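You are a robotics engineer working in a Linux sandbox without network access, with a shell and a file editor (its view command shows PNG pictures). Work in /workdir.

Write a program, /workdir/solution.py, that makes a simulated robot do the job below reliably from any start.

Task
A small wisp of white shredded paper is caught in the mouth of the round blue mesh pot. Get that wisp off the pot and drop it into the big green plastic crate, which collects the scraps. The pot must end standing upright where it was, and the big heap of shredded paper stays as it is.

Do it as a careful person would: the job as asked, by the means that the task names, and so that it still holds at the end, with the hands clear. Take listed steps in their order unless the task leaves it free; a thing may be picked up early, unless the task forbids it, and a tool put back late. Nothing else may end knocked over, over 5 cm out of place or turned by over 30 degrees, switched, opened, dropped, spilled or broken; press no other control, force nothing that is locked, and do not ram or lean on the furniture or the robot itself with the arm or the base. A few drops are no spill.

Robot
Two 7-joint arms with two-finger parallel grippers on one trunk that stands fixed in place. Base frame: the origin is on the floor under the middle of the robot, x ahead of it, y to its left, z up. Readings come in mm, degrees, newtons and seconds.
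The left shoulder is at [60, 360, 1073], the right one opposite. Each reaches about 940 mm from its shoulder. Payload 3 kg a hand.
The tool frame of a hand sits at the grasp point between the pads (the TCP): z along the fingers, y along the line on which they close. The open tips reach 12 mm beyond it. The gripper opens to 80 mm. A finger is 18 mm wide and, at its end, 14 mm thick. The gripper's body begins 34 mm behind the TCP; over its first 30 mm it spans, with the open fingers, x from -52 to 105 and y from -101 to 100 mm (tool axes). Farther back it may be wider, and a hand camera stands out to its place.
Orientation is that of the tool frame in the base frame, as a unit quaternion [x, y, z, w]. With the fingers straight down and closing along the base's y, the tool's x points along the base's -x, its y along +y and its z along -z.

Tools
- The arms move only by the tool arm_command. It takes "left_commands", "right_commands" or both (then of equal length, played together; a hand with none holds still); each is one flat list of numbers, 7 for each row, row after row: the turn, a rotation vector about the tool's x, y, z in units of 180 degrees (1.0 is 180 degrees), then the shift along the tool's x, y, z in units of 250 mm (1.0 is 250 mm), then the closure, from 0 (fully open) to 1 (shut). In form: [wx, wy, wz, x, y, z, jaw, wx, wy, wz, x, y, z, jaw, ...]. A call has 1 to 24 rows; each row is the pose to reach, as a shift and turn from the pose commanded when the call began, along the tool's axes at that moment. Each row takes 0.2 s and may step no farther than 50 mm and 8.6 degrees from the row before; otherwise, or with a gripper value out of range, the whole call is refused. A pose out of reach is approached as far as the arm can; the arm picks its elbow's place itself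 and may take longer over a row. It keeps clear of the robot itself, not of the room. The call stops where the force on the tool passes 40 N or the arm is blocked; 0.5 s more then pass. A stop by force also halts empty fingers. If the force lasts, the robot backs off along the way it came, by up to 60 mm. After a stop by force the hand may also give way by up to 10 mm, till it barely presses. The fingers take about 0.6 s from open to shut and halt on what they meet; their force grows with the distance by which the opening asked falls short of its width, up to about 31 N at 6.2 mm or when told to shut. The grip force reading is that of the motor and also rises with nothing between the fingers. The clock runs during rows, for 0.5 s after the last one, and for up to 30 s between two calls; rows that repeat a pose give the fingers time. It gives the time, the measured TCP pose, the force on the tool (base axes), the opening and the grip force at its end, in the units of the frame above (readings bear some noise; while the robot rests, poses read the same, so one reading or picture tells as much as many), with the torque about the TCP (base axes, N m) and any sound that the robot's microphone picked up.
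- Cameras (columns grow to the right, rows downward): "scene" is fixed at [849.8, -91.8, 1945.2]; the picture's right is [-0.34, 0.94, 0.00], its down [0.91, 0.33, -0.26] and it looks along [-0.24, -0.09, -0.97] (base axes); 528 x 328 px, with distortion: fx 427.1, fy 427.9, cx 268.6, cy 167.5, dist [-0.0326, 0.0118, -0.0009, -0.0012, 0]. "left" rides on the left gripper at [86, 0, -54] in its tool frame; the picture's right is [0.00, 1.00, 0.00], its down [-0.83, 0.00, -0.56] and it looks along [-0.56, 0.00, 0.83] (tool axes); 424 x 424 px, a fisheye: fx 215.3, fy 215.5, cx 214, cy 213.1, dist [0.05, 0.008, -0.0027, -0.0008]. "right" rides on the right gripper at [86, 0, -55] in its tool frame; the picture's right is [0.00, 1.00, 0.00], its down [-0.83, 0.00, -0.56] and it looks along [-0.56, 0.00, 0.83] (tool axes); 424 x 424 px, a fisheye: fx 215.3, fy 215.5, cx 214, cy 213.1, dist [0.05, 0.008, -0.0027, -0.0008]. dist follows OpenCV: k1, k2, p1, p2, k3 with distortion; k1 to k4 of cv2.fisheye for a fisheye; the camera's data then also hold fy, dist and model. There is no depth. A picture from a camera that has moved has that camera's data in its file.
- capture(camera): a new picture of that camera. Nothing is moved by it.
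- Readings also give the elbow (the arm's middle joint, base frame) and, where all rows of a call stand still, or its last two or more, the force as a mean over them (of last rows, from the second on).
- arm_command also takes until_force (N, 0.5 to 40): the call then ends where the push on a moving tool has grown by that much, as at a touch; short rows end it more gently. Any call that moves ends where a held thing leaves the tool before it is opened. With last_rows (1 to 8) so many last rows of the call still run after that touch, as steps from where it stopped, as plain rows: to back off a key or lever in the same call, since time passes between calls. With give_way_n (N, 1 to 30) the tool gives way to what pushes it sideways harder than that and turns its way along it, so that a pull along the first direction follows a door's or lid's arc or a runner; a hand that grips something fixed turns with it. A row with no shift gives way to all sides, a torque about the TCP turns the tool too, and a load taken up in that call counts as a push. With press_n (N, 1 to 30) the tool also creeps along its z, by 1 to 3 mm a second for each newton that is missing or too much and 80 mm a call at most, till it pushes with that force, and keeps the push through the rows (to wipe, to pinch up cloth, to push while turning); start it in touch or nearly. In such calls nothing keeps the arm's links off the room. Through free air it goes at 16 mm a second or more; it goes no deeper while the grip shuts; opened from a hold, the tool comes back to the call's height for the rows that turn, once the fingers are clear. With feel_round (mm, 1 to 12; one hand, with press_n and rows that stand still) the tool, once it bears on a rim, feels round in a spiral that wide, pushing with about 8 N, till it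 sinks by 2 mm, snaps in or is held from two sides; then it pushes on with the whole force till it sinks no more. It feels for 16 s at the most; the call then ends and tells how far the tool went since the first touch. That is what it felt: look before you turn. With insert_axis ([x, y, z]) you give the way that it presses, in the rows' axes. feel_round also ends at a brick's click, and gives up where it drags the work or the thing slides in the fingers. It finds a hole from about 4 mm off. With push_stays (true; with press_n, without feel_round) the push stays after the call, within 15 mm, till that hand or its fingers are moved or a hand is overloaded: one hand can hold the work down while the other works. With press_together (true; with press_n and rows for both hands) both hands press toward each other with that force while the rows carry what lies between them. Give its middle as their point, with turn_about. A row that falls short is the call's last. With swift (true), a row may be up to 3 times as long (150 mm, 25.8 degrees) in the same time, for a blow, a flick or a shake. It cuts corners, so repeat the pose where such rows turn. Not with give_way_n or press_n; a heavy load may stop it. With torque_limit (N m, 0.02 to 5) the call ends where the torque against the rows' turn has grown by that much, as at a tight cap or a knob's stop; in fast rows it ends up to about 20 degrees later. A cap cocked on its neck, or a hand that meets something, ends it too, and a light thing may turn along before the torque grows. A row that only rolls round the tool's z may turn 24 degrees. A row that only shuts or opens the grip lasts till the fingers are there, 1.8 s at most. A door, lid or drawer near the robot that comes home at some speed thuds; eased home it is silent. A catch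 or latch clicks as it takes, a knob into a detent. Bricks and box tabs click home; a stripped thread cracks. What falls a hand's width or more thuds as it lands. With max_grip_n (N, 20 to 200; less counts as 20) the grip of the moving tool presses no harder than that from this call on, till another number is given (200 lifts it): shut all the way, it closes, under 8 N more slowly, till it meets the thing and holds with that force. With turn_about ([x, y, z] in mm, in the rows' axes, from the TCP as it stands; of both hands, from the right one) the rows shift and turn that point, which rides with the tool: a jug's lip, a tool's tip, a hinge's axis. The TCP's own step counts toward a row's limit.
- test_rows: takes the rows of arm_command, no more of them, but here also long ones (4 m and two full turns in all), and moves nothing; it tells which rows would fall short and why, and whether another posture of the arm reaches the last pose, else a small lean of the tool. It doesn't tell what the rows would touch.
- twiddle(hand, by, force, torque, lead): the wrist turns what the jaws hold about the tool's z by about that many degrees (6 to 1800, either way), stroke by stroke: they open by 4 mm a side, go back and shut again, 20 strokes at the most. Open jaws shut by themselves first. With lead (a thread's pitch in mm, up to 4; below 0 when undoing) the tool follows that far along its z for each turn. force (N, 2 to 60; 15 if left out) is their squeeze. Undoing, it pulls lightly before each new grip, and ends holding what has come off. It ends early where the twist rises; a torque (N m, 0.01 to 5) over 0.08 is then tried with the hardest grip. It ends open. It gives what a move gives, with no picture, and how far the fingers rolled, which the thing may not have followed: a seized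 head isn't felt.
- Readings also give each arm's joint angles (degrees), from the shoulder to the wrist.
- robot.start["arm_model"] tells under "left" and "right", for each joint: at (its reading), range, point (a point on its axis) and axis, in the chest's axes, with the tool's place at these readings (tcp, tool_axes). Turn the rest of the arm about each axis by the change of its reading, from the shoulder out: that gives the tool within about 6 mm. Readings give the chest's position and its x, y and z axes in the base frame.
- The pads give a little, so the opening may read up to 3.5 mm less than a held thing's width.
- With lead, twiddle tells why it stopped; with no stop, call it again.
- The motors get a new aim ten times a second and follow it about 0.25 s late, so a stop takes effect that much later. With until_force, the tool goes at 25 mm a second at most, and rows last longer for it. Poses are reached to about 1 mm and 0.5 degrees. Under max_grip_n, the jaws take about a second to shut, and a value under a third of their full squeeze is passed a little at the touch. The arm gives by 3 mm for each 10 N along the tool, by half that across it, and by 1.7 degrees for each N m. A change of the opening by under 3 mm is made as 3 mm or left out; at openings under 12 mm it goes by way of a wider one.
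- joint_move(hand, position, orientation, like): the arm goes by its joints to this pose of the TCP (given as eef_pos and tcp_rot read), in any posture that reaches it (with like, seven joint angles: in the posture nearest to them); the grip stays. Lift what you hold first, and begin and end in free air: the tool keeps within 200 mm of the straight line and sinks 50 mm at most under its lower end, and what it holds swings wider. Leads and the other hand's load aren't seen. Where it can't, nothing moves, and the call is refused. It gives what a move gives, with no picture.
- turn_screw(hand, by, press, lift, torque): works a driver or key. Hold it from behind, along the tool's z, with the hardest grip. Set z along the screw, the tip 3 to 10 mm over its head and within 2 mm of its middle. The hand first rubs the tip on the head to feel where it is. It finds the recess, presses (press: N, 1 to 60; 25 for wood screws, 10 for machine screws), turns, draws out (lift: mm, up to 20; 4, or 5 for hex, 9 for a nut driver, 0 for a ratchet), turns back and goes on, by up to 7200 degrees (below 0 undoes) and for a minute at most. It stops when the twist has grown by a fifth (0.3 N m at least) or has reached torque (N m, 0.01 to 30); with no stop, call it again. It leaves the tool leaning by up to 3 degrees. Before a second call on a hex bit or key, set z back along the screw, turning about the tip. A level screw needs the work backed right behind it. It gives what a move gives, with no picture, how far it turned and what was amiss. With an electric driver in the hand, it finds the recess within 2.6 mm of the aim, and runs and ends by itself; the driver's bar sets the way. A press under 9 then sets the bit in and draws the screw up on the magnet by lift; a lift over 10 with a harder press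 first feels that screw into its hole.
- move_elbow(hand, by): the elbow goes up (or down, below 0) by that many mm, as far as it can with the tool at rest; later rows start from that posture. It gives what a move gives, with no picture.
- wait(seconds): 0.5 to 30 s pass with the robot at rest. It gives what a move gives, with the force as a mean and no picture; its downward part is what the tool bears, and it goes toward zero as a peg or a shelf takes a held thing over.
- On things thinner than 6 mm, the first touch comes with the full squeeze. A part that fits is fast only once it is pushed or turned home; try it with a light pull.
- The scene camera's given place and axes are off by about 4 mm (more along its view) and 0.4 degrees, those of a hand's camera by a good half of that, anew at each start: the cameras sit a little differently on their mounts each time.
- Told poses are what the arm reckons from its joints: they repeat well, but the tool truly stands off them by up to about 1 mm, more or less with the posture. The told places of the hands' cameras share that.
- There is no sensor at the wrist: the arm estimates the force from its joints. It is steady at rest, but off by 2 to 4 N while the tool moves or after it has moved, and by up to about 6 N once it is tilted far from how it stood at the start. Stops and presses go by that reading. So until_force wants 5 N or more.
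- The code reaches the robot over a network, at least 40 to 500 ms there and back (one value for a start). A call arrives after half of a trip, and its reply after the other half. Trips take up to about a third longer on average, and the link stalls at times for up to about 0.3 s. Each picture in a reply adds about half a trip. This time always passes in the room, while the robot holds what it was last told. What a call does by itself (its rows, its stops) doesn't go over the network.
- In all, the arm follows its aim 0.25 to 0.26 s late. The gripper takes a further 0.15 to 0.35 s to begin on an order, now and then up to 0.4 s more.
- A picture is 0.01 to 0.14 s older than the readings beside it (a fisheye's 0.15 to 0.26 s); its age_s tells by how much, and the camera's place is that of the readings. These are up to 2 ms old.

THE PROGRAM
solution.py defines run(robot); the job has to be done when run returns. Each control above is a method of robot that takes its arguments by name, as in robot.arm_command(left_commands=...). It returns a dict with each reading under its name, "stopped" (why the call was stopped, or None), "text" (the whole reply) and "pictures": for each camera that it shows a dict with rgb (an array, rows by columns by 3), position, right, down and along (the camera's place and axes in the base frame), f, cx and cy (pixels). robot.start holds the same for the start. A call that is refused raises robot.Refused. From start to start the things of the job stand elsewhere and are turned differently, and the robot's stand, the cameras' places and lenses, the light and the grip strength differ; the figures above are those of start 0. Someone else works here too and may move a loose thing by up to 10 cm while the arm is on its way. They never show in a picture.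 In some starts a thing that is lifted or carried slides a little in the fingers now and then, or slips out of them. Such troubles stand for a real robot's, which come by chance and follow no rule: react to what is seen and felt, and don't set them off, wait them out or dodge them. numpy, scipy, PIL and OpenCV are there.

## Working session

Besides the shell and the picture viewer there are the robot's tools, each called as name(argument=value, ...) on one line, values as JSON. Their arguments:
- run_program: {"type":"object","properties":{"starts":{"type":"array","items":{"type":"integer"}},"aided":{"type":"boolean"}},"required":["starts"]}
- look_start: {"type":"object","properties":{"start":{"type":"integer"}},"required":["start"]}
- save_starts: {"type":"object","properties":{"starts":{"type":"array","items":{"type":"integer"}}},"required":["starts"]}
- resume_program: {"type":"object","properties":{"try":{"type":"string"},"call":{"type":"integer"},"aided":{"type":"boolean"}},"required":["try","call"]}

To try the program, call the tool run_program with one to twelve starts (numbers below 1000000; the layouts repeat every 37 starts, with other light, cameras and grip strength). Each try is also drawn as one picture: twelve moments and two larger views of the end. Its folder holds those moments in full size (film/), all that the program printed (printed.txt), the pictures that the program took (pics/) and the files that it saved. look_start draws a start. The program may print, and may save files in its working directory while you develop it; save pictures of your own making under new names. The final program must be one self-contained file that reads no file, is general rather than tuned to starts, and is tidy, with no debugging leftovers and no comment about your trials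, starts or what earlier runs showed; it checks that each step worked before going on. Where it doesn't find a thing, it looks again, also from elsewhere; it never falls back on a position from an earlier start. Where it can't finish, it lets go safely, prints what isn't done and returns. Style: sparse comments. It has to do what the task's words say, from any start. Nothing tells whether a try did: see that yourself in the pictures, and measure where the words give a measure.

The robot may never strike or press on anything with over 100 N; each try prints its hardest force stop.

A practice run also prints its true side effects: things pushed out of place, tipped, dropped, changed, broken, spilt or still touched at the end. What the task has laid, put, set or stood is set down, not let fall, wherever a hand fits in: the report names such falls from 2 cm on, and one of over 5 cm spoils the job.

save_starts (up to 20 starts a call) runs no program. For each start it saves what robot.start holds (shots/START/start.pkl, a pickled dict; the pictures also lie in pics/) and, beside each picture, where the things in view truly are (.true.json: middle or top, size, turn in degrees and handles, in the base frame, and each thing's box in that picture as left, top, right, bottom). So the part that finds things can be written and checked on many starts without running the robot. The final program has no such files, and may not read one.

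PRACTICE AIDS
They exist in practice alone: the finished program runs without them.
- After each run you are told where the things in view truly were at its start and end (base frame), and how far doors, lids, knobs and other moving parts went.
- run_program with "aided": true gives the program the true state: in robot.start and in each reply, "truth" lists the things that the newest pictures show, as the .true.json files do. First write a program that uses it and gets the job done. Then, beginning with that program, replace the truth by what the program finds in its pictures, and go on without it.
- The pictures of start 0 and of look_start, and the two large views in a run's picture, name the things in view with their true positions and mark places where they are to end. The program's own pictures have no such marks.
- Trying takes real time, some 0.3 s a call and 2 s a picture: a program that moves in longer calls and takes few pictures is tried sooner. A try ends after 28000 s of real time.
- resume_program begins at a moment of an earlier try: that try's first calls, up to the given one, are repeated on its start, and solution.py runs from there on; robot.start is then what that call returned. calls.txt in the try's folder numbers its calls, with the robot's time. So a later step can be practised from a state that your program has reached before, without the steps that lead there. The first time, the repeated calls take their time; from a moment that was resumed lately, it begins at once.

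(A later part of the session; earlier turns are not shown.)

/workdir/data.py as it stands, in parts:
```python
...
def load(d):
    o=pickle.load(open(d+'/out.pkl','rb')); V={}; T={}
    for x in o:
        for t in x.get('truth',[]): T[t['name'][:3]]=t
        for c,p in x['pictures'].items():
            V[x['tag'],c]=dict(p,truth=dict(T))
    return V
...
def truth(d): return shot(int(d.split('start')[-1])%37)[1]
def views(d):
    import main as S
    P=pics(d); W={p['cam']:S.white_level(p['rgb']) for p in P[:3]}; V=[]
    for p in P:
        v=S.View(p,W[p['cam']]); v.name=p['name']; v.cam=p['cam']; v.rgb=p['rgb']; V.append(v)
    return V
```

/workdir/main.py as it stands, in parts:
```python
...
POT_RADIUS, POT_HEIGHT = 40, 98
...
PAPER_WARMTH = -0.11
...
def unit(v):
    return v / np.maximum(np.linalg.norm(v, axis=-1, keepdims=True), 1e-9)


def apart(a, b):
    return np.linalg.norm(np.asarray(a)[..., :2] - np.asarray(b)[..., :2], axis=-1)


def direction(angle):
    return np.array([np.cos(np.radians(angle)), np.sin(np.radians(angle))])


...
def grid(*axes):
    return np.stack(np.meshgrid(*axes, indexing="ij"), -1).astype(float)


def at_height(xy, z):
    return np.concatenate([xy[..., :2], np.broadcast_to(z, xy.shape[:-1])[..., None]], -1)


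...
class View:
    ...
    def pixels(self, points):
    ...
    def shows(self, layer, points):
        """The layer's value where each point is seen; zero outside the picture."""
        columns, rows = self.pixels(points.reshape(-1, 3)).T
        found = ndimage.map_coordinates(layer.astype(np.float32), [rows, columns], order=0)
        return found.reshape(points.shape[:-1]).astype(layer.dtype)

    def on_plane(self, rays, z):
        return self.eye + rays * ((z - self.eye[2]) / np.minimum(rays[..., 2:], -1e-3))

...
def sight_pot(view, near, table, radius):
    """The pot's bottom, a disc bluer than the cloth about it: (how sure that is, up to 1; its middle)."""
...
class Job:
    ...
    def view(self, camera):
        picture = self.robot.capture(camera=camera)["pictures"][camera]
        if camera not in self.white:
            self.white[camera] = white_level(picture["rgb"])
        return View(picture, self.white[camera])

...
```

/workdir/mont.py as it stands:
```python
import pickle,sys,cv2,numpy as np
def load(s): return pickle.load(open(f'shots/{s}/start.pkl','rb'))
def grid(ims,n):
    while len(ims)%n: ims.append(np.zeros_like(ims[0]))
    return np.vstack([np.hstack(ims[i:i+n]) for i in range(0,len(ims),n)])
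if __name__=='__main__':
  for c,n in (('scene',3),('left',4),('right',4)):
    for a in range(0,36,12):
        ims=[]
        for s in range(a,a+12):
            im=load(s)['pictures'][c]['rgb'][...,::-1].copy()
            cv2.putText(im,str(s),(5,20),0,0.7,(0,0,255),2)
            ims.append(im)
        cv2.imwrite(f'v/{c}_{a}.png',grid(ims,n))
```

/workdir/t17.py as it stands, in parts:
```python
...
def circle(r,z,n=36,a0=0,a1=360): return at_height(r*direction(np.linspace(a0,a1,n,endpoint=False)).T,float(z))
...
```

```bash
cd /workdir && cp main.py solution.py && cat > t27.py <<'EOF'
import numpy as np,glob,pickle,sys
from multiprocessing import Pool
from data import *
import main as S
def one(d):
    T=truth(d); pot=np.array(T['wis']['centre'][:2],float); out=[]
    V=views(d) if not d.startswith(('runs/02','runs/019')) else []
    for v in V:
        if v.cam=='scene': continue
        P=S.at_height(pot,760.); dist=np.linalg.norm(v.eye-P)
        if dist>520: continue
        sure,mid=S.sight_pot(v,pot+[3.,-3],760.5,130)
        ang=np.degrees(np.arccos(S.unit(P-v.eye)@v.axes[2])); px=v.pixels(P[None])[0]
        out.append((d,v.name,dist,S.apart(v.eye,pot),ang,min(*px,*(423-px)),sure,S.apart(mid,pot)))
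    return out
if __name__=='__main__':
    R=sum(Pool(4).map(one,sorted(glob.glob('runs/015_*')+glob.glob('runs/016_*'))),[])
    pickle.dump(R,open('t27.pkl','wb'))
    A=np.array([r[2:] for r in R]); print(len(A))
    ok=A[:,4]>0.4
    for name,col,edges in (('dist',0,[0,200,300,350,400,450,520]),('side',1,[0,40,80,130,200,300,500]),('edge',3,[-500,0,20,40,60,100,300]),('sure',4,[.4,.5,.6,.7,.8,.9,2])):
        for a,b in zip(edges,edges[1:]):
            m=(A[:,col]>=a)&(A[:,col]<b); e=A[m&ok,5]
            print(name,a,b,m.sum(),len(e),np.percentile(e,[50,90,100]).round(1) if len(e) else '')
    for r in R:
        if r[6]>0.4 and r[7]>8: print(r[0],r[1],np.round(r[2:],2))
EOF
python t27.py
```

```text
534
dist 0 200 36 36 [  4.7   7.1 132.9]
dist 200 300 188 167 [ 5.1 13.  29.8]
dist 300 350 244 198 [ 5.1 10.  49.7]
dist 350 400 14 8 [10.3 10.3 10.3]
dist 400 450 17 5 [  8.6 128.1 128.4]
dist 450 520 35 13 [19.2 26.6 52.2]
side 0 40 60 35 [13.  22.1 22.1]
side 40 80 86 75 [  5.1  22.5 132.9]
side 80 130 246 221 [ 4.2  8.6 49.7]
side 130 200 107 81 [ 5.1 10.3 52.2]
side 200 300 18 14 [ 16.2  97.3 128.4]
side 300 500 17 1 [10.3 10.3 10.3]
edge -500 0 43 5 [12.1 12.1 12.1]
edge 0 20 0 0 
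edge 20 40 24 24 [ 5.1  7.6 34.4]
edge 40 60 13 13 [  7.1   8.6 124.5]
edge 60 100 119 94 [  7.1  16.6 132.9]
edge 100 300 335 291 [ 5.1 15.6 52.2]
sure 0.4 0.5 40 40 [ 12.1  29.8 128.4]
sure 0.5 0.6 30 30 [ 3.2 11.3 52.2]
sure 0.6 0.7 37 37 [  5.1  49.7 132.9]
sure 0.7 0.8 36 36 [  8.5  11.4 124.5]
sure 0.8 0.9 63 63 [ 7.1 10.3 22.1]
sure 0.9 2 221 221 [ 4.2 11.4 17.7]
runs/015_start201 076_left [497.69 174.22  21.91 145.98   0.57  15.56]
runs/015_start202 000_left [4.9155e+02 1.8795e+02 1.5890e+01 1.6292e+02 4.1000e-01 2.2850e+01]
runs/015_start202 002_left [4.9167e+02 1.8803e+02 1.5950e+01 1.6279e+02 4.0000e-01 2.2850e+01]
runs/015_start202 005_left [4.9157e+02 1.8799e+02 1.5900e+01 1.6292e+02 4.0000e-01 2.2140e+01]
runs/015_start203 032_left [244.06  89.64  12.51 166.43   0.44  19.03]
runs/015_start203 049_left [351.36 198.53   7.06 182.57   0.9   10.3 ]
runs/015_start203 052_left [351.36 198.53   7.06 182.57   0.9   10.3 ]
runs/015_start203 054_left [351.28 198.53   7.04 182.56   0.9   10.3 ]
runs/015_start203 055_left [351.36 198.53   7.06 182.57   0.9   10.3 ]
runs/015_start203 058_left [351.36 198.53   7.04 182.57   0.9   10.3 ]
runs/015_start203 065_left [291.41  29.58  37.6   69.91   0.92  11.4 ]
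runs/015_start203 067_left [291.31  29.64  37.59  69.94   0.93  11.4 ]
runs/015_start203 070_left [291.41  29.64  37.59  69.91   0.92  11.4 ]
runs/015_start203 075_left [291.45  24.66  36.59  73.72   0.93  11.4 ]
runs/015_start203 077_left [290.45  24.62  36.51  74.05   0.93  12.08]
runs/015_start203 080_left [290.65  24.68  36.54  73.95   0.93  13.04]
runs/015_start203 085_left [291.9   24.19  36.25  75.09   0.93  11.4 ]
runs/015_start203 087_left [292.01  24.24  36.25  75.12   0.93  13.04]
runs/015_start203 090_left [291.82  24.36  36.27  75.04   0.92  12.08]
runs/015_start203 095_left [291.05  24.72  36.72  73.21   0.92  11.4 ]
runs/015_start203 097_left [291.16  24.83  36.72  73.15   0.93  13.04]
runs/015_start203 100_left [291.07  24.89  36.74  73.09   0.93  13.04]
runs/015_start203 105_left [292.63  24.48  36.44  74.33   0.93  13.04]
runs/015_start203 107_left [292.65  24.72  36.5   74.1    0.92  13.04]
runs/015_start203 110_left [292.55  24.72  36.5   74.1    0.93  13.04]
runs/015_start203 115_left [290.63  24.49  36.67  73.31   0.93  12.08]
runs/015_start203 117_left [290.64  24.55  36.66  73.35   0.92  12.08]
runs/015_start203 120_left [290.54  24.6   36.69  73.26   0.93  13.04]
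runs/015_start203 125_left [291.75  25.83  36.49  74.21   0.93  13.04]
runs/015_start203 127_left [291.65  25.83  36.48  74.29   0.93  12.73]
runs/015_start204 048_left [291.89  27.37  30.39  98.09   0.85   9.49]
runs/015_start204 051_left [291.89  27.37  30.39  98.09   0.85   9.49]
runs/015_start204 053_left [291.89  27.37  30.39  98.09   0.85   9.49]
runs/015_start204 054_left [291.89  27.37  30.39  98.09   0.85   9.49]
runs/015_start204 057_left [291.89  27.37  30.39  98.09   0.85   9.49]
runs/015_start204 060_left [304.38  60.05  45.54  36.     0.68  34.44]
runs/015_start204 076_left [142.96  48.44  37.79  67.69   0.63 132.91]
runs/015_start204 078_left [166.63  48.23  40.78  55.57   0.75 124.52]
runs/015_start205 052_left [290.78  14.87  37.07  70.58   0.88  22.14]
runs/015_start205 055_left [290.78  14.87  37.07  70.58   0.88  22.14]
runs/015_start205 057_left [290.78  14.87  37.07  70.58   0.88  22.14]
runs/015_start205 058_left [290.78  14.87  37.07  70.58   0.87  22.14]
runs/015_start205 061_left [290.78  14.87  37.07  70.58   0.87  22.14]
runs/015_start205 077_left [296.27  59.68  29.69 106.68   0.73  11.4 ]
runs/015_start205 079_left [296.3   59.81  29.67 106.75   0.74  11.4 ]
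runs/015_start205 082_left [296.4   59.81  29.67 106.74   0.73  11.4 ]
runs/015_start205 088_left [296.12  58.45  28.98 108.95   0.76   9.9 ]
runs/015_start205 090_left [296.12  58.4   29.   108.87   0.75   9.9 ]
runs/015_start205 093_left [296.12  58.45  28.99 108.95   0.75   9.9 ]
runs/015_start205 098_left [295.07  58.55  29.11 108.4    0.75   9.9 ]
runs/015_start205 100_left [295.16  58.55  29.11 108.42   0.76   9.9 ]
runs/015_start205 103_left [295.16  58.55  29.11 108.42   0.76   9.9 ]
runs/015_start205 108_left [296.16  58.15  29.38 107.38   0.76  11.4 ]
runs/015_start205 110_left [296.17  58.2   29.39 107.35   0.75   9.9 ]
runs/015_start205 113_left [296.17  58.2   29.39 107.33   0.76   9.9 ]
runs/015_start205 118_left [296.24  57.51  28.99 108.58   0.77   9.9 ]
runs/015_start205 120_left [296.24  57.51  28.98 108.61   0.76   9.9 ]
runs/015_start205 123_left [296.24  57.51  28.98 108.59   0.76   9.9 ]
runs/015_start205 128_left [294.6   58.66  29.76 106.39   0.73  11.4 ]
runs/015_start205 130_left [294.61  58.7   29.71 106.57   0.72  11.4 ]
runs/015_start206 064_left [401.84 266.89  40.33  63.42   0.48 127.63]
runs/015_start206 066_left [401.67 266.76  40.33  63.43   0.45 128.44]
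runs/015_start206 070_left [481.48 379.66  35.08  76.49   0.86  10.3 ]
runs/015_start206 095_left [488.31 138.34  27.33 122.15   0.51  11.05]
runs/015_start207 048_left [291.05  30.92  32.61  90.51   0.91  16.55]
runs/015_start207 051_left [291.05  30.92  32.62  90.48   0.91  16.55]
runs/015_start207 053_left [291.05  30.92  32.61  90.51   0.9   16.55]
runs/015_start207 054_left [291.05  30.92  32.62  90.48   0.91  17.72]
runs/015_start207 057_left [291.05  30.92  32.61  90.51   0.91  16.55]
runs/015_start208 000_left [5.1151e+02 2.2351e+02 1.0600e+01 1.7977e+02 4.8000e-01 2.6570e+01]
runs/015_start208 002_left [5.1145e+02 2.2358e+02 1.0610e+01 1.7982e+02 5.0000e-01 1.3340e+01]
runs/015_start208 005_left [5.1152e+02 2.2353e+02 1.0610e+01 1.7977e+02 5.0000e-01 2.6570e+01]
runs/015_start209 048_left [316.45 128.93  56.36  -4.21   0.47  12.08]
runs/015_start209 051_left [316.45 128.93  56.35  -4.21   0.47  12.08]
runs/015_start209 053_left [316.45 128.93  56.35  -4.21   0.47  12.08]
runs/015_start209 054_left [316.45 128.93  56.35  -4.21   0.46  12.08]
runs/015_start209 058_left [316.45 128.93  56.35  -4.21   0.47  12.08]
runs/015_start209 066_right [414.4  288.17  42.85  50.59   0.9    8.6 ]
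runs/015_start209 069_right [414.38 288.14  42.87  50.53   0.89   8.6 ]
runs/015_start209 076_left [303.72  89.62  33.91 102.23   0.7   49.74]
runs/015_start209 078_left [303.69  89.52  33.9  102.21   0.69  49.74]
runs/015_start209 091_left [303.96  91.36  33.49 103.83   0.7   49.74]
runs/015_start209 094_left [303.86  91.37  33.5  103.8    0.7   49.74]
runs/015_start209 108_left [304.02  91.59  33.67 103.76   0.68  49.74]
runs/015_start209 110_left [303.93  91.59  33.69 103.7    0.69  49.74]
runs/015_start209 124_left [304.9   92.27  33.2  105.67   0.68  48.76]
runs/015_start209 126_left [304.9   92.27  33.21 105.65   0.68  48.76]
runs/015_start209 140_left [305.12  91.76  33.38 104.62   0.69  48.76]
runs/015_start209 142_left [305.    91.66  33.38 104.6    0.68  48.76]
runs/015_start209 156_left [305.19  91.97  33.38 104.66   0.68  49.74]
runs/015_start209 158_left [305.06  91.87  33.37 104.68   0.69  49.74]
runs/015_start209 172_left [304.54  91.07  33.31 104.77   0.68  48.76]
runs/015_start209 174_left [304.51  90.97  33.32 104.72   0.67  48.76]
runs/015_start210 062_left [312.96  95.28  42.49  64.59   0.92   8.6 ]
runs/015_start210 069_left [320.5  140.22  53.2   65.08   0.93   8.6 ]
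runs/015_start211 048_left [293.39  47.04  25.28 117.07   0.46  29.83]
runs/015_start211 051_left [293.39  47.04  25.28 117.09   0.46  29.83]
runs/015_start211 053_left [293.39  47.04  25.28 117.07   0.46  29.83]
runs/015_start211 054_left [293.39  47.04  25.28 117.09   0.48  29.83]
runs/015_start211 057_left [293.39  47.04  25.28 117.09   0.47  29.83]
runs/015_start211 078_left [487.28 140.79  26.77 125.02   0.56  52.17]
runs/016_start310 011_left [342.67 198.96  32.82  98.33   0.94   8.6 ]
runs/016_start310 023_left [313.16  96.88  16.52 151.12   0.43   9.06]
runs/016_start310 025_left [313.47  97.25  16.44 151.44   0.42   9.06]
runs/016_start311 000_left [5.1039e+02 2.4139e+02 8.9700e+00 1.8833e+02 4.4000e-01 1.9240e+01]
runs/016_start311 002_left [5.1041e+02 2.4143e+02 8.9700e+00 1.8836e+02 4.5000e-01 1.9030e+01]
runs/016_start311 005_left [5.1045e+02 2.4151e+02 8.9700e+00 1.8837e+02 4.6000e-01 1.9030e+01]
```

```bash
cd /workdir && cat > t28.py <<'EOF'
import numpy as np,cv2,sys
from data import *
from mont import grid
import main as S
C=[('015_start203','065_left'),('015_start204','076_left'),('015_start205','052_left'),('015_start209','076_left'),('015_start211','048_left'),('015_start206','064_left'),('015_start203','032_left'),('016_start310','023_left')]
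ims=[]
for d,n in C:
    d='runs/'+d; v=[v for v in views(d) if v.name==n][0]; pot=np.array(truth(d)['wis']['centre'][:2],float)
    sure,mid=S.sight_pot(v,pot+[3.,-3],760.5,130)
    off=S.grid(*[np.arange(-130,130)]*2); P=S.at_height(pot+off,857.)
    uv=v.pixels(P.reshape(-1,3)).reshape(260,260,2).astype(np.float32)
    im=cv2.remap(v.rgb,uv[...,0],uv[...,1],cv2.INTER_LINEAR)[...,::-1].copy()
    w=cv2.remap(np.clip((v.warmth+0.9)*250,0,255).astype(np.uint8),uv[...,0],uv[...,1],cv2.INTER_LINEAR); w=np.dstack([w]*3)
    for c,col in ((pot,(0,255,0)),(mid,(0,0,255))):
        ring=S.at_height(c+40*S.direction(np.arange(0,360,15)).T,764.); q=v.on_plane(S.unit(ring-v.eye),857.)[:,:2]-pot+130
        for a,b in q: cv2.circle(im,(int(b),int(a)),1,col,-1)
    cv2.putText(im,f'{d[-3:]} {n} {sure:.2f}',(2,12),0,0.4,(0,255,255)); ims+= [im,w]
cv2.imwrite('v/potbad.png',cv2.resize(grid(ims,4),None,fx=1.3,fy=1.3))
EOF
python t28.py
```

```text
(no output)
```

View /workdir/v/potbad.png

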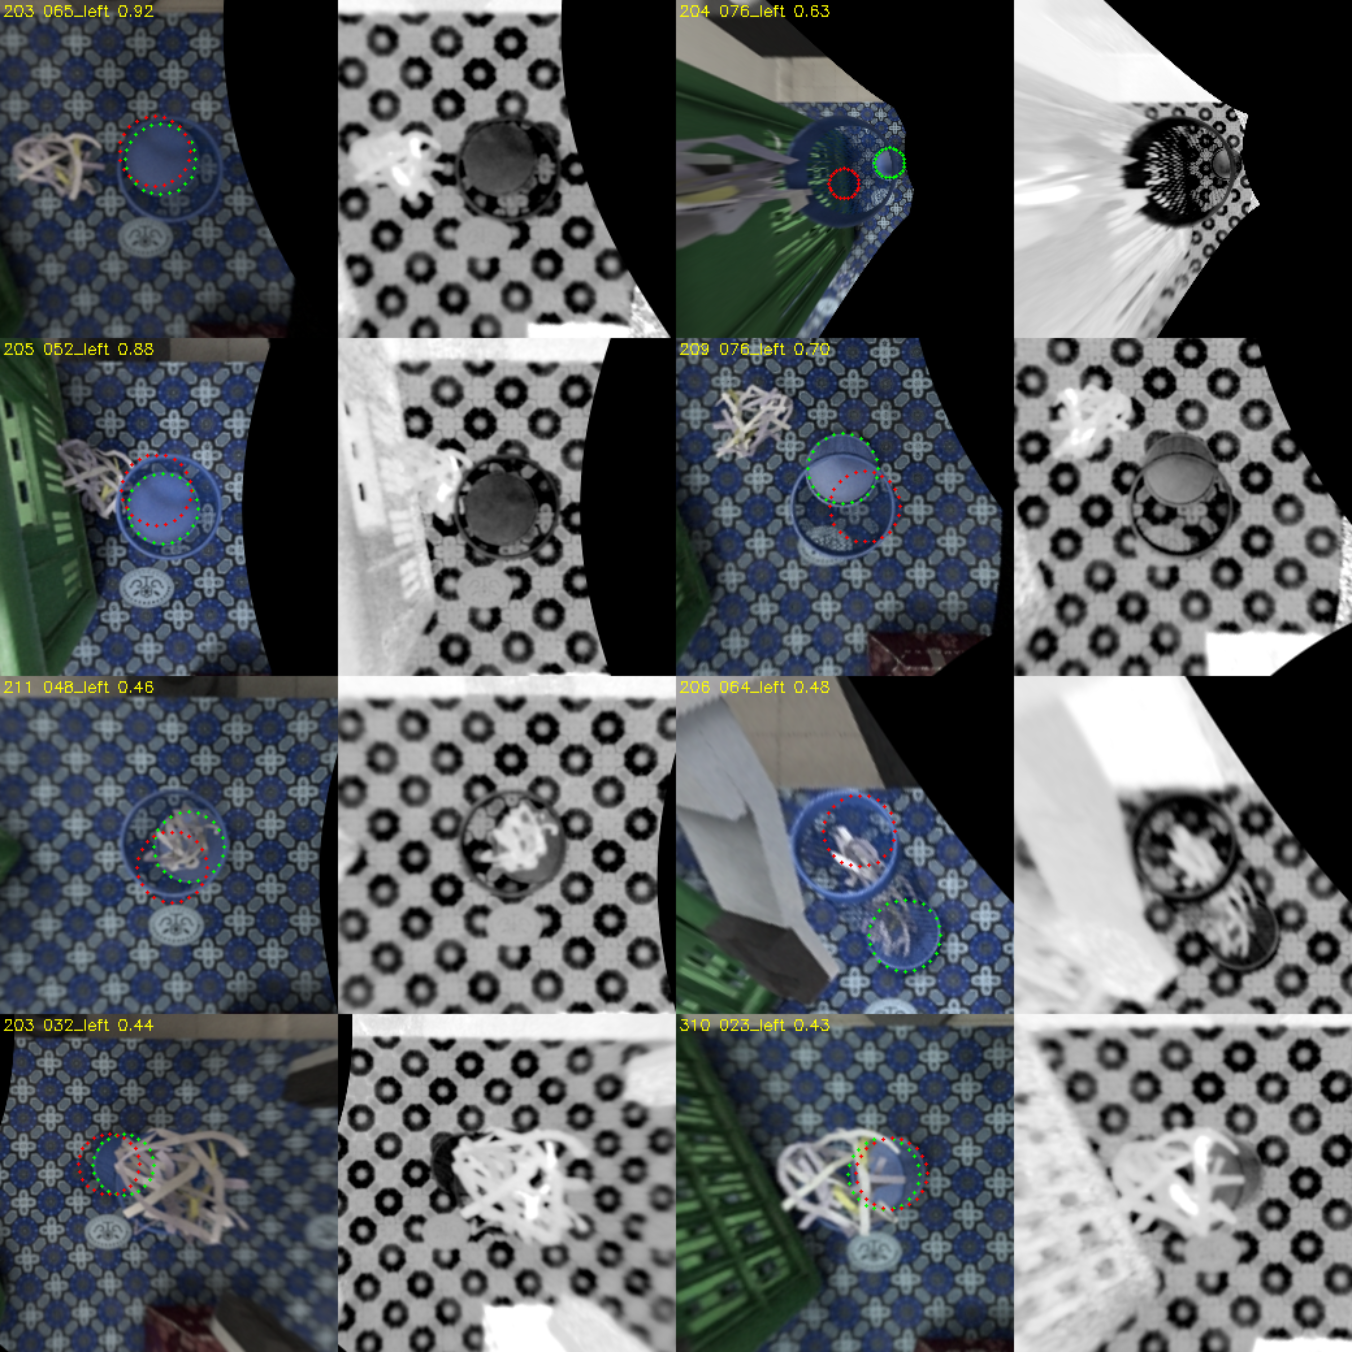

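```bash
cd /workdir && nproc && cat > t29.py <<'EOF'
import numpy as np,glob,pickle,sys,cv2
from multiprocessing import Pool
from scipy import ndimage
from data import *
import main as S
from main import grid,apart,at_height,POT_RADIUS,POT_HEIGHT,PAPER_WARMTH
cv2.setNumThreads(1)
def maps(view,near,table,radius):
    reach=radius+POT_RADIUS+16
    offsets=grid(*[np.arange(-reach,reach+1)]*2)
    free=~ndimage.binary_dilation(view.green|(view.warmth>PAPER_WARMTH),iterations=2)
    around=grid(*[np.arange(-POT_RADIUS-14,POT_RADIUS+15)]*2); beyond=apart(around,[0,0])-POT_RADIUS
    facing=around@(view.eye[:2]-near[:2])>=0
    out={}
    for name,z in (('b',4),('r',POT_HEIGHT-1)):
        P=at_height(near[:2]+offsets,table+z); clear=view.shows(free,P); w=view.shows(view.warmth,P)
        if name=='b':
            if clear.mean()<0.15: return None
            ref=np.percentile(w[clear],75)
        blue=np.interp(ref-w,[0.05,0.15],[0,1])
        shapes={'b':{'disc':beyond<-1,'bord':(abs(beyond-8)<6)&facing},'r':{'ring':abs(beyond+1.2)<1,'out':abs(beyond-4.5)<1.5,'in':abs(beyond+7)<1.5}}[name]
        for k,sh in shapes.items():
            f=lambda im: cv2.filter2D(im.astype(np.float32),-1,(sh/sh.sum()).astype(np.float32),borderType=cv2.BORDER_CONSTANT)[56:-56,56:-56].astype(np.float16)
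            out[k]=(f(clear*blue),f(clear*(1-blue)))
    return out
def one(d):
    T=truth(d); pot=np.array(T['wis']['centre'][:2],float); out=[]; last=None
    for v in views(d):
        if v.cam=='scene': continue
        P=at_height(pot,760.); dist=np.linalg.norm(v.eye-P)
        if dist>450 or (last is not None and np.linalg.norm(v.eye-last)<4): continue
        last=v.eye
        m=maps(v,pot,760.5,130)
        covered=v.shows(v.pale,at_height(pot+30*S.direction(np.arange(0,360,10)).T,865.)).mean()
        if m: out.append((d,v.name,dist,apart(v.eye,pot),covered,m))
    return out
if __name__=='__main__':
    R=sum(Pool(4).map(one,sorted(glob.glob('runs/01[356]_*'))),[]); pickle.dump(R,open('t29.pkl','wb')); print(len(R))
EOF
time python t29.py; cat > t30.py <<'EOF'
import pickle,numpy as np,itertools
R=pickle.load(open('t29.pkl','rb'))
g=np.stack(np.meshgrid(*[np.arange(-130,131)]*2,indexing='ij'),-1); D=np.linalg.norm(g,axis=-1); out=D>130
def ev(W,show=False,thr=None):
    res=[]
    for d,n,dist,side,cov,m in R:
        s=sum(a*m[k][0].astype(np.float32)+b*m[k][1].astype(np.float32) for k,(a,b) in W.items()); s[out]=-9
        i=np.unravel_index(s.argmax(),s.shape); res.append((s[i],D[i],cov,dist,s[D>25].max(),m['ring'][0][i],m['disc'][0][i]))
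    A=np.array(res,float); bad=A[:,1]>8; t=A[bad,0].max() if bad.any() else 0
    free=A[:,2]<0.1
    print(W,'\n  bad',bad.sum(),'max bad score %.2f'%t,'good above: free %d/%d covered %d/%d'%((A[free,0]>t).sum(),free.sum(),(A[~free,0]>t).sum(),(~free).sum()),'err',np.percentile(A[A[:,0]>t,1],[50,90,100]).round(1),'decoy max %.2f'%A[:,4].max())
    if show:
        for r,a in zip(R,A):
            if a[1]>5 and a[0]>thr: print('   ',r[0],r[1],round(r[3]),a.round(2))
    return A
if __name__=='__main__':
  np.set_printoptions(suppress=True,linewidth=160)
  ev({'disc':(1,-2.5),'bord':(-.3,.15)})
  ev({'ring':(1,-2.5),'out':(-.5,.5)})
  ev({'ring':(1,-2.5),'out':(-.5,.5),'disc':(1,-2.5),'bord':(-.3,.15)})
  ev({'ring':(1,-2.5),'out':(-1,.5),'disc':(1,-2.5)})
  ev({'ring':(1,-2.5),'disc':(1,-2.5)})
  ev({'ring':(1,-1),'out':(-1,1),'disc':(1,-2.5)})
  ev({'ring':(1,-1),'out':(-1,1),'disc':(1,-2.5),'bord':(-.5,.5)})
EOF
python t30.py
```

```text
2
429
{'disc': (1, -2.5), 'bord': (-0.3, 0.15)} 
  bad 99 max bad score 0.96 good above: free 43/173 covered 37/256 err [3.6 6.1 7. ] decoy max 0.87
{'ring': (1, -2.5), 'out': (-0.5, 0.5)} 
  bad 119 max bad score 0.61 good above: free 124/173 covered 24/256 err [2.2 5.  7. ] decoy max 0.63
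{'ring': (1, -2.5), 'out': (-0.5, 0.5), 'disc': (1, -2.5), 'bord': (-0.3, 0.15)} 
  bad 39 max bad score 1.50 good above: free 114/173 covered 33/256 err [2.2 5.  8. ] decoy max 1.24
{'ring': (1, -2.5), 'out': (-1, 0.5), 'disc': (1, -2.5)} 
  bad 56 max bad score 1.26 good above: free 141/173 covered 54/256 err [2.2 5.1 8. ] decoy max 1.13
{'ring': (1, -2.5), 'disc': (1, -2.5)} 
  bad 39 max bad score 1.79 good above: free 104/173 covered 5/256 err [2.8 4.5 7.6] decoy max 1.54
{'ring': (1, -1), 'out': (-1, 1), 'disc': (1, -2.5)} 
  bad 98 max bad score 1.53 good above: free 105/173 covered 21/256 err [2.2 5.  8. ] decoy max 1.41
{'ring': (1, -1), 'out': (-1, 1), 'disc': (1, -2.5), 'bord': (-0.5, 0.5)} 
  bad 98 max bad score 1.43 good above: free 125/173 covered 61/256 err [2.8 5.4 8. ] decoy max 1.38
real	2m9.586s
user	4m4.156s
sys	0m9.459s
```

```bash
cd /workdir && python - <<'EOF'
from t30 import *
np.set_printoptions(suppress=True,linewidth=160)
A=ev({'ring':(1,-2.5),'out':(-.5,.5),'disc':(1,-2.5),'bord':(-.3,.15)},True,0.6)
free=A[:,2]<0.1
print(np.percentile(A[free,0],[0,5,25,50,75]).round(2),np.percentile(A[~free,0],[0,5,25,50,75]).round(2))
for r,a in zip(R,A):
    if a[2]<0.1 and a[0]<1.2: print(r[0],r[1],round(r[3]),a.round(2))
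EOF
```

```text
{'ring': (1, -2.5), 'out': (-0.5, 0.5), 'disc': (1, -2.5), 'bord': (-0.3, 0.15)} 
  bad 39 max bad score 1.50 good above: free 114/173 covered 33/256 err [2.2 5.  8. ] decoy max 1.24
    runs/013_start103 032_left 87 [  0.85  14.04   0.67 241.98   0.61   0.53   0.69]
    runs/013_start104 031_left 87 [  1.     6.4    0.56 242.24   0.85   0.29   0.81]
    runs/013_start105 011_left 93 [  0.82  10.     0.11 299.26   0.51   0.36   0.65]
    runs/013_start105 031_left 82 [  0.95   6.4    0.56 240.55   0.49   0.6    0.7 ]
    runs/013_start106 011_left 84 [  0.77   6.4    0.17 300.52   0.42   0.38   0.57]
    runs/013_start107 011_left 193 [  1.25   9.22   0.75 343.38   0.74   0.5    0.99]
    runs/013_start107 024_left 98 [  0.77   5.39   0.64 313.3    0.41   0.36   0.61]
    runs/013_start107 032_left 84 [  0.73  12.65   0.69 242.02   0.28   0.51   0.58]
    runs/013_start108 011_left 187 [  1.23   6.4    0.67 338.03   0.74   0.44   1.  ]
    runs/013_start108 024_left 92 [  0.8    6.08   0.56 307.37   0.48   0.36   0.64]
    runs/013_start108 031_left 82 [  0.95   6.71   0.5  240.9    0.55   0.61   0.7 ]
    runs/013_start109 011_left 198 [  1.22   6.71   0.69 344.93   0.65   0.5    0.98]
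    runs/013_start109 024_left 98 [  0.83   5.66   0.64 315.11   0.47   0.36   0.69]
    runs/013_start110 024_left 94 [  0.63   6.32   0.69 311.05   0.45   0.36   0.62]
    runs/013_start110 031_left 85 [  0.93   8.49   0.56 239.74   0.54   0.57   0.75]
    runs/013_start111 011_left 197 [  1.25   6.71   0.61 346.94   0.75   0.5    0.99]
    runs/013_start111 031_left 83 [  0.93   5.39   0.58 239.93   0.43   0.52   0.74]
    runs/013_start112 024_left 99 [  0.92   5.83   0.58 316.48   0.5    0.43   0.69]
    runs/013_start113 011_left 82 [  0.75   6.08   0.17 297.69   0.48   0.37   0.6 ]
    runs/013_start113 030_left 83 [  0.9    5.83   0.61 240.21   0.61   0.53   0.76]
    runs/013_start114 011_left 203 [  1.21   6.32   0.61 347.02   0.71   0.47   1.  ]
    runs/013_start114 024_left 99 [  0.79   8.25   0.58 311.27   0.5    0.39   0.66]
    runs/013_start114 031_left 89 [  1.     5.66   0.53 242.84   0.74   0.47   0.79]
    runs/013_start114 038_left 88 [  1.59   7.     0.25 214.02   0.75   0.65   1.  ]
    runs/013_start114 041_left 89 [  1.67   6.32   0.11 242.28   0.82   0.83   1.  ]
    runs/015_start201 011_left 196 [  1.23   7.     0.72 345.39   0.71   0.45   1.  ]
    runs/015_start201 024_left 94 [  0.77   5.1    0.53 315.36   0.43   0.37   0.64]
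    runs/015_start203 011_left 198 [  1.18   6.71   0.67 344.82   0.7    0.46   0.99]
    runs/015_start203 024_left 99 [  0.62   5.1    0.53 311.26   0.36   0.3    0.71]
    runs/015_start203 038_left 91 [  1.54   5.39   0.39 193.16   0.89   0.74   1.  ]
    runs/015_start203 049_left 199 [  1.6    6.4    0.06 351.36   1.02   0.99   1.  ]
    runs/015_start204 060_left 60 [  0.88  23.77   0.17 304.38   0.87   0.39   0.69]
    runs/015_start205 028_left 103 [  0.79   7.62   0.56 338.07   0.38   0.42   0.65]
    runs/015_start206 062_left 197 [  1.17   5.1    0.06 357.25   0.64   0.65   0.91]
    runs/015_start206 064_left 267 [  0.89   5.83   0.14 401.84   0.5    1.     0.73]
    runs/015_start207 011_left 190 [  1.17   7.07   0.67 340.59   0.73   0.48   0.99]
    runs/015_start207 031_left 83 [  0.71  12.17   0.56 240.79   0.41   0.38   0.79]
    runs/015_start207 042_left 84 [  1.54   5.39   0.11 240.58   0.78   0.84   1.  ]
    runs/015_start207 074_left 63 [  1.7    5.83   0.   297.37   1.     0.92   1.  ]
    runs/015_start207 084_left 63 [  1.74   5.1    0.   296.62   1.03   0.94   1.  ]
    runs/015_start207 094_left 63 [  1.7    5.83   0.   297.01   1.01   0.93   1.  ]
    runs/015_start207 105_left 62 [  1.71   5.39   0.   297.65   1.04   0.93   1.  ]
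    runs/015_start207 115_left 62 [  1.73   6.32   0.   296.59   1.01   0.93   1.  ]
    runs/015_start207 125_left 63 [  1.7    6.71   0.   297.3    1.03   0.92   0.99]
    runs/015_start208 011_left 191 [  1.22   8.25   0.69 344.11   0.73   0.46   1.  ]
    runs/015_start208 031_left 87 [  0.94   7.62   0.56 241.76   0.62   0.5    0.78]
    runs/015_start208 037_left 87 [  1.28   5.1    0.31 191.35   0.54   0.67   0.89]
    runs/015_start208 039_left 87 [  1.32   6.32   0.42 213.81   0.69   0.51   0.97]
    runs/015_start209 063_right 268 [  1.1    9.85   0.   400.01   0.81   0.39   1.  ]
    runs/015_start209 066_right 288 [  1.5    8.49   0.   414.4    0.95   0.8    1.  ]
    runs/015_start209 073_left 116 [  1.34   6.     0.   312.76   0.82   0.58   1.  ]
    runs/015_start209 106_left 117 [  1.37   6.     0.   313.27   0.82   0.6    1.  ]
    runs/015_start209 122_left 116 [  1.37   6.08   0.   312.38   0.8    0.59   1.  ]
    runs/015_start209 138_left 115 [  1.37   6.     0.   312.06   0.85   0.6    1.  ]
    runs/015_start209 154_left 116 [  1.37   6.     0.   312.75   0.85   0.6    1.  ]
    runs/015_start209 170_left 116 [  1.37   6.     0.   312.83   0.84   0.6    1.  ]
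    runs/015_start210 011_left 198 [  1.24   6.32   0.69 347.05   0.7    0.44   0.99]
    runs/015_start210 024_left 98 [  0.67   7.28   0.58 318.32   0.37   0.34   0.59]
    runs/015_start210 031_left 83 [  0.93   6.08   0.61 239.98   0.28   0.51   0.77]
    runs/015_start210 037_left 82 [  1.44   5.39   0.39 189.49   0.69   0.63   0.96]
    runs/015_start210 039_left 82 [  1.47   5.39   0.31 212.23   0.89   0.62   1.  ]
    runs/015_start210 048_left 50 [  1.87   5.39   0.   293.82   1.24   1.     1.  ]
    runs/015_start210 069_left 140 [  1.4    8.6    0.   320.5    0.97   0.61   1.  ]
    runs/015_start210 080_left 141 [  1.39   8.6    0.   320.68   0.99   0.6    1.  ]
    runs/015_start210 091_left 142 [  1.39   8.6    0.   321.21   0.98   0.6    1.  ]
    runs/015_start210 102_left 142 [  1.39   6.4    0.   321.08   0.97   0.58   1.  ]
    runs/015_start210 113_left 142 [  1.39   7.07   0.   321.29   0.98   0.59   1.  ]
    runs/015_start210 124_left 142 [  1.38   7.07   0.   321.14   1.03   0.58   1.  ]
    runs/015_start210 134_left 142 [  1.39   8.6    0.   321.17   0.96   0.6    1.  ]
    runs/015_start211 011_left 194 [  1.23   8.     0.78 341.72   0.77   0.42   1.  ]
    runs/015_start211 024_left 92 [  0.79   7.07   0.56 309.35   0.46   0.43   0.6 ]
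    runs/015_start211 037_left 88 [  1.5    7.07   0.5  191.78   0.64   0.7    0.99]
    runs/015_start211 039_left 88 [  1.48   6.08   0.39 213.72   0.73   0.57   1.  ]
    runs/016_start300 011_left 196 [  1.26   5.39   0.67 346.21   0.73   0.46   1.  ]
    runs/016_start300 024_left 102 [  0.76   5.39   0.58 322.11   0.46   0.39   0.67]
    runs/016_start300 039_left 87 [  1.41   5.39   0.53 213.7    0.69   0.61   0.96]
    runs/016_start302 011_left 199 [  1.24   8.06   0.58 344.98   0.64   0.5    0.99]
    runs/016_start303 011_left 197 [  1.24   7.07   0.69 345.44   0.72   0.46   0.99]
    runs/016_start303 024_left 104 [  0.77   7.     0.56 333.34   0.53   0.32   0.66]
    runs/016_start303 031_left 84 [  1.02   5.83   0.5  240.66   0.64   0.53   0.77]
    runs/016_start304 011_left 192 [  1.23   7.21   0.67 343.48   0.69   0.5    0.98]
    runs/016_start304 030_left 80 [  0.83   8.06   0.56 239.1    0.31   0.62   0.66]
    runs/016_start305 011_left 198 [  1.21   5.39   0.75 348.88   0.68   0.5    0.99]
    runs/016_start305 039_left 81 [  0.79   8.25   0.36 211.66   0.3    0.6    0.86]
    runs/016_start306 011_left 200 [  1.21   6.71   0.64 349.21   0.67   0.5    0.99]
    runs/016_start306 024_left 100 [  0.61   5.39   0.61 321.98   0.35   0.33   0.67]
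    runs/016_start306 031_left 85 [  0.74   5.83   0.56 241.07   0.25   0.52   0.74]
    runs/016_start307 011_left 198 [  1.26   5.39   0.72 344.58   0.7    0.48   0.99]
    runs/016_start307 024_left 99 [  0.91   5.1    0.64 312.3    0.49   0.41   0.65]
    runs/016_start309 011_left 196 [  1.21   9.22   0.81 342.06   0.76   0.48   0.99]
    runs/016_start309 029_left 85 [  0.87   5.1    0.47 239.83   0.67   0.36   0.8 ]
    runs/016_start310 011_left 199 [  1.21  11.4    0.75 342.67   0.74   0.47   0.99]
    runs/016_start310 029_left 87 [  0.97   7.62   0.56 241.72   0.61   0.53   0.78]
    runs/016_start310 036_left 87 [  1.23   8.06   0.44 191.78   0.6    0.59   0.89]
    runs/016_start310 038_left 87 [  1.46   7.     0.58 214.15   0.64   0.59   0.99]
    runs/016_start310 040_left 87 [  1.52   8.     0.28 241.93   0.86   0.73   1.  ]
    runs/016_start310 062_left 108 [  1.71   7.07   0.   320.04   0.92   1.     1.  ]
[0.06 0.78 1.4  1.68 1.77] [0.09 0.32 0.76 1.11 1.36]
runs/015_start201 047_left 46 [  1.15   3.16   0.03 293.32   0.46   1.     0.36]
runs/015_start203 063_left 117 [  0.1   33.6    0.   304.09   0.1    0.09   0.19]
runs/015_start203 073_left 113 [  0.13  32.7    0.   303.08   0.13   0.18   0.25]
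runs/015_start203 083_left 113 [  0.11  31.14   0.   301.66   0.11   0.09   0.2 ]
runs/015_start203 093_left 114 [  0.1   31.24   0.   302.98   0.1    0.1    0.21]
runs/015_start203 103_left 114 [  0.1   31.14   0.   302.22   0.1    0.09   0.21]
runs/015_start203 113_left 113 [  0.11  31.14   0.   302.52   0.11   0.1    0.21]
runs/015_start203 123_left 114 [  0.11  32.7    0.   302.98   0.11   0.17   0.24]
runs/015_start204 076_left 48 [  1.19   1.41   0.08 142.96   0.62   0.92   0.82]
runs/015_start206 062_left 197 [  1.17   5.1    0.06 357.25   0.64   0.65   0.91]
runs/015_start208 048_left 189 [  0.06  62.43   0.   346.24   0.06   0.     0.1 ]
runs/015_start209 048_left 129 [  0.57  10.77   0.   316.45   0.56   0.24   0.56]
runs/015_start209 063_right 268 [  1.1    9.85   0.   400.01   0.81   0.39   1.  ]
runs/015_start209 083_left 122 [  0.96   2.24   0.   173.92   0.75   0.1    1.  ]
runs/015_start209 098_left 123 [  0.95   1.41   0.   175.15   0.75   0.11   1.  ]
runs/015_start209 114_left 123 [  0.96   2.24   0.   174.75   0.73   0.09   1.  ]
runs/015_start209 130_left 122 [  0.96   2.24   0.   173.72   0.73   0.11   1.  ]
runs/015_start209 146_left 122 [  0.92   2.24   0.   174.64   0.73   0.1    1.  ]
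runs/015_start209 162_left 121 [  0.98   2.24   0.   172.99   0.73   0.13   1.  ]
runs/015_start209 178_left 122 [  0.94   1.     0.   174.16   0.73   0.12   1.  ]
runs/015_start211 048_left 47 [  1.12   4.     0.03 293.39   0.41   1.     0.38]
```

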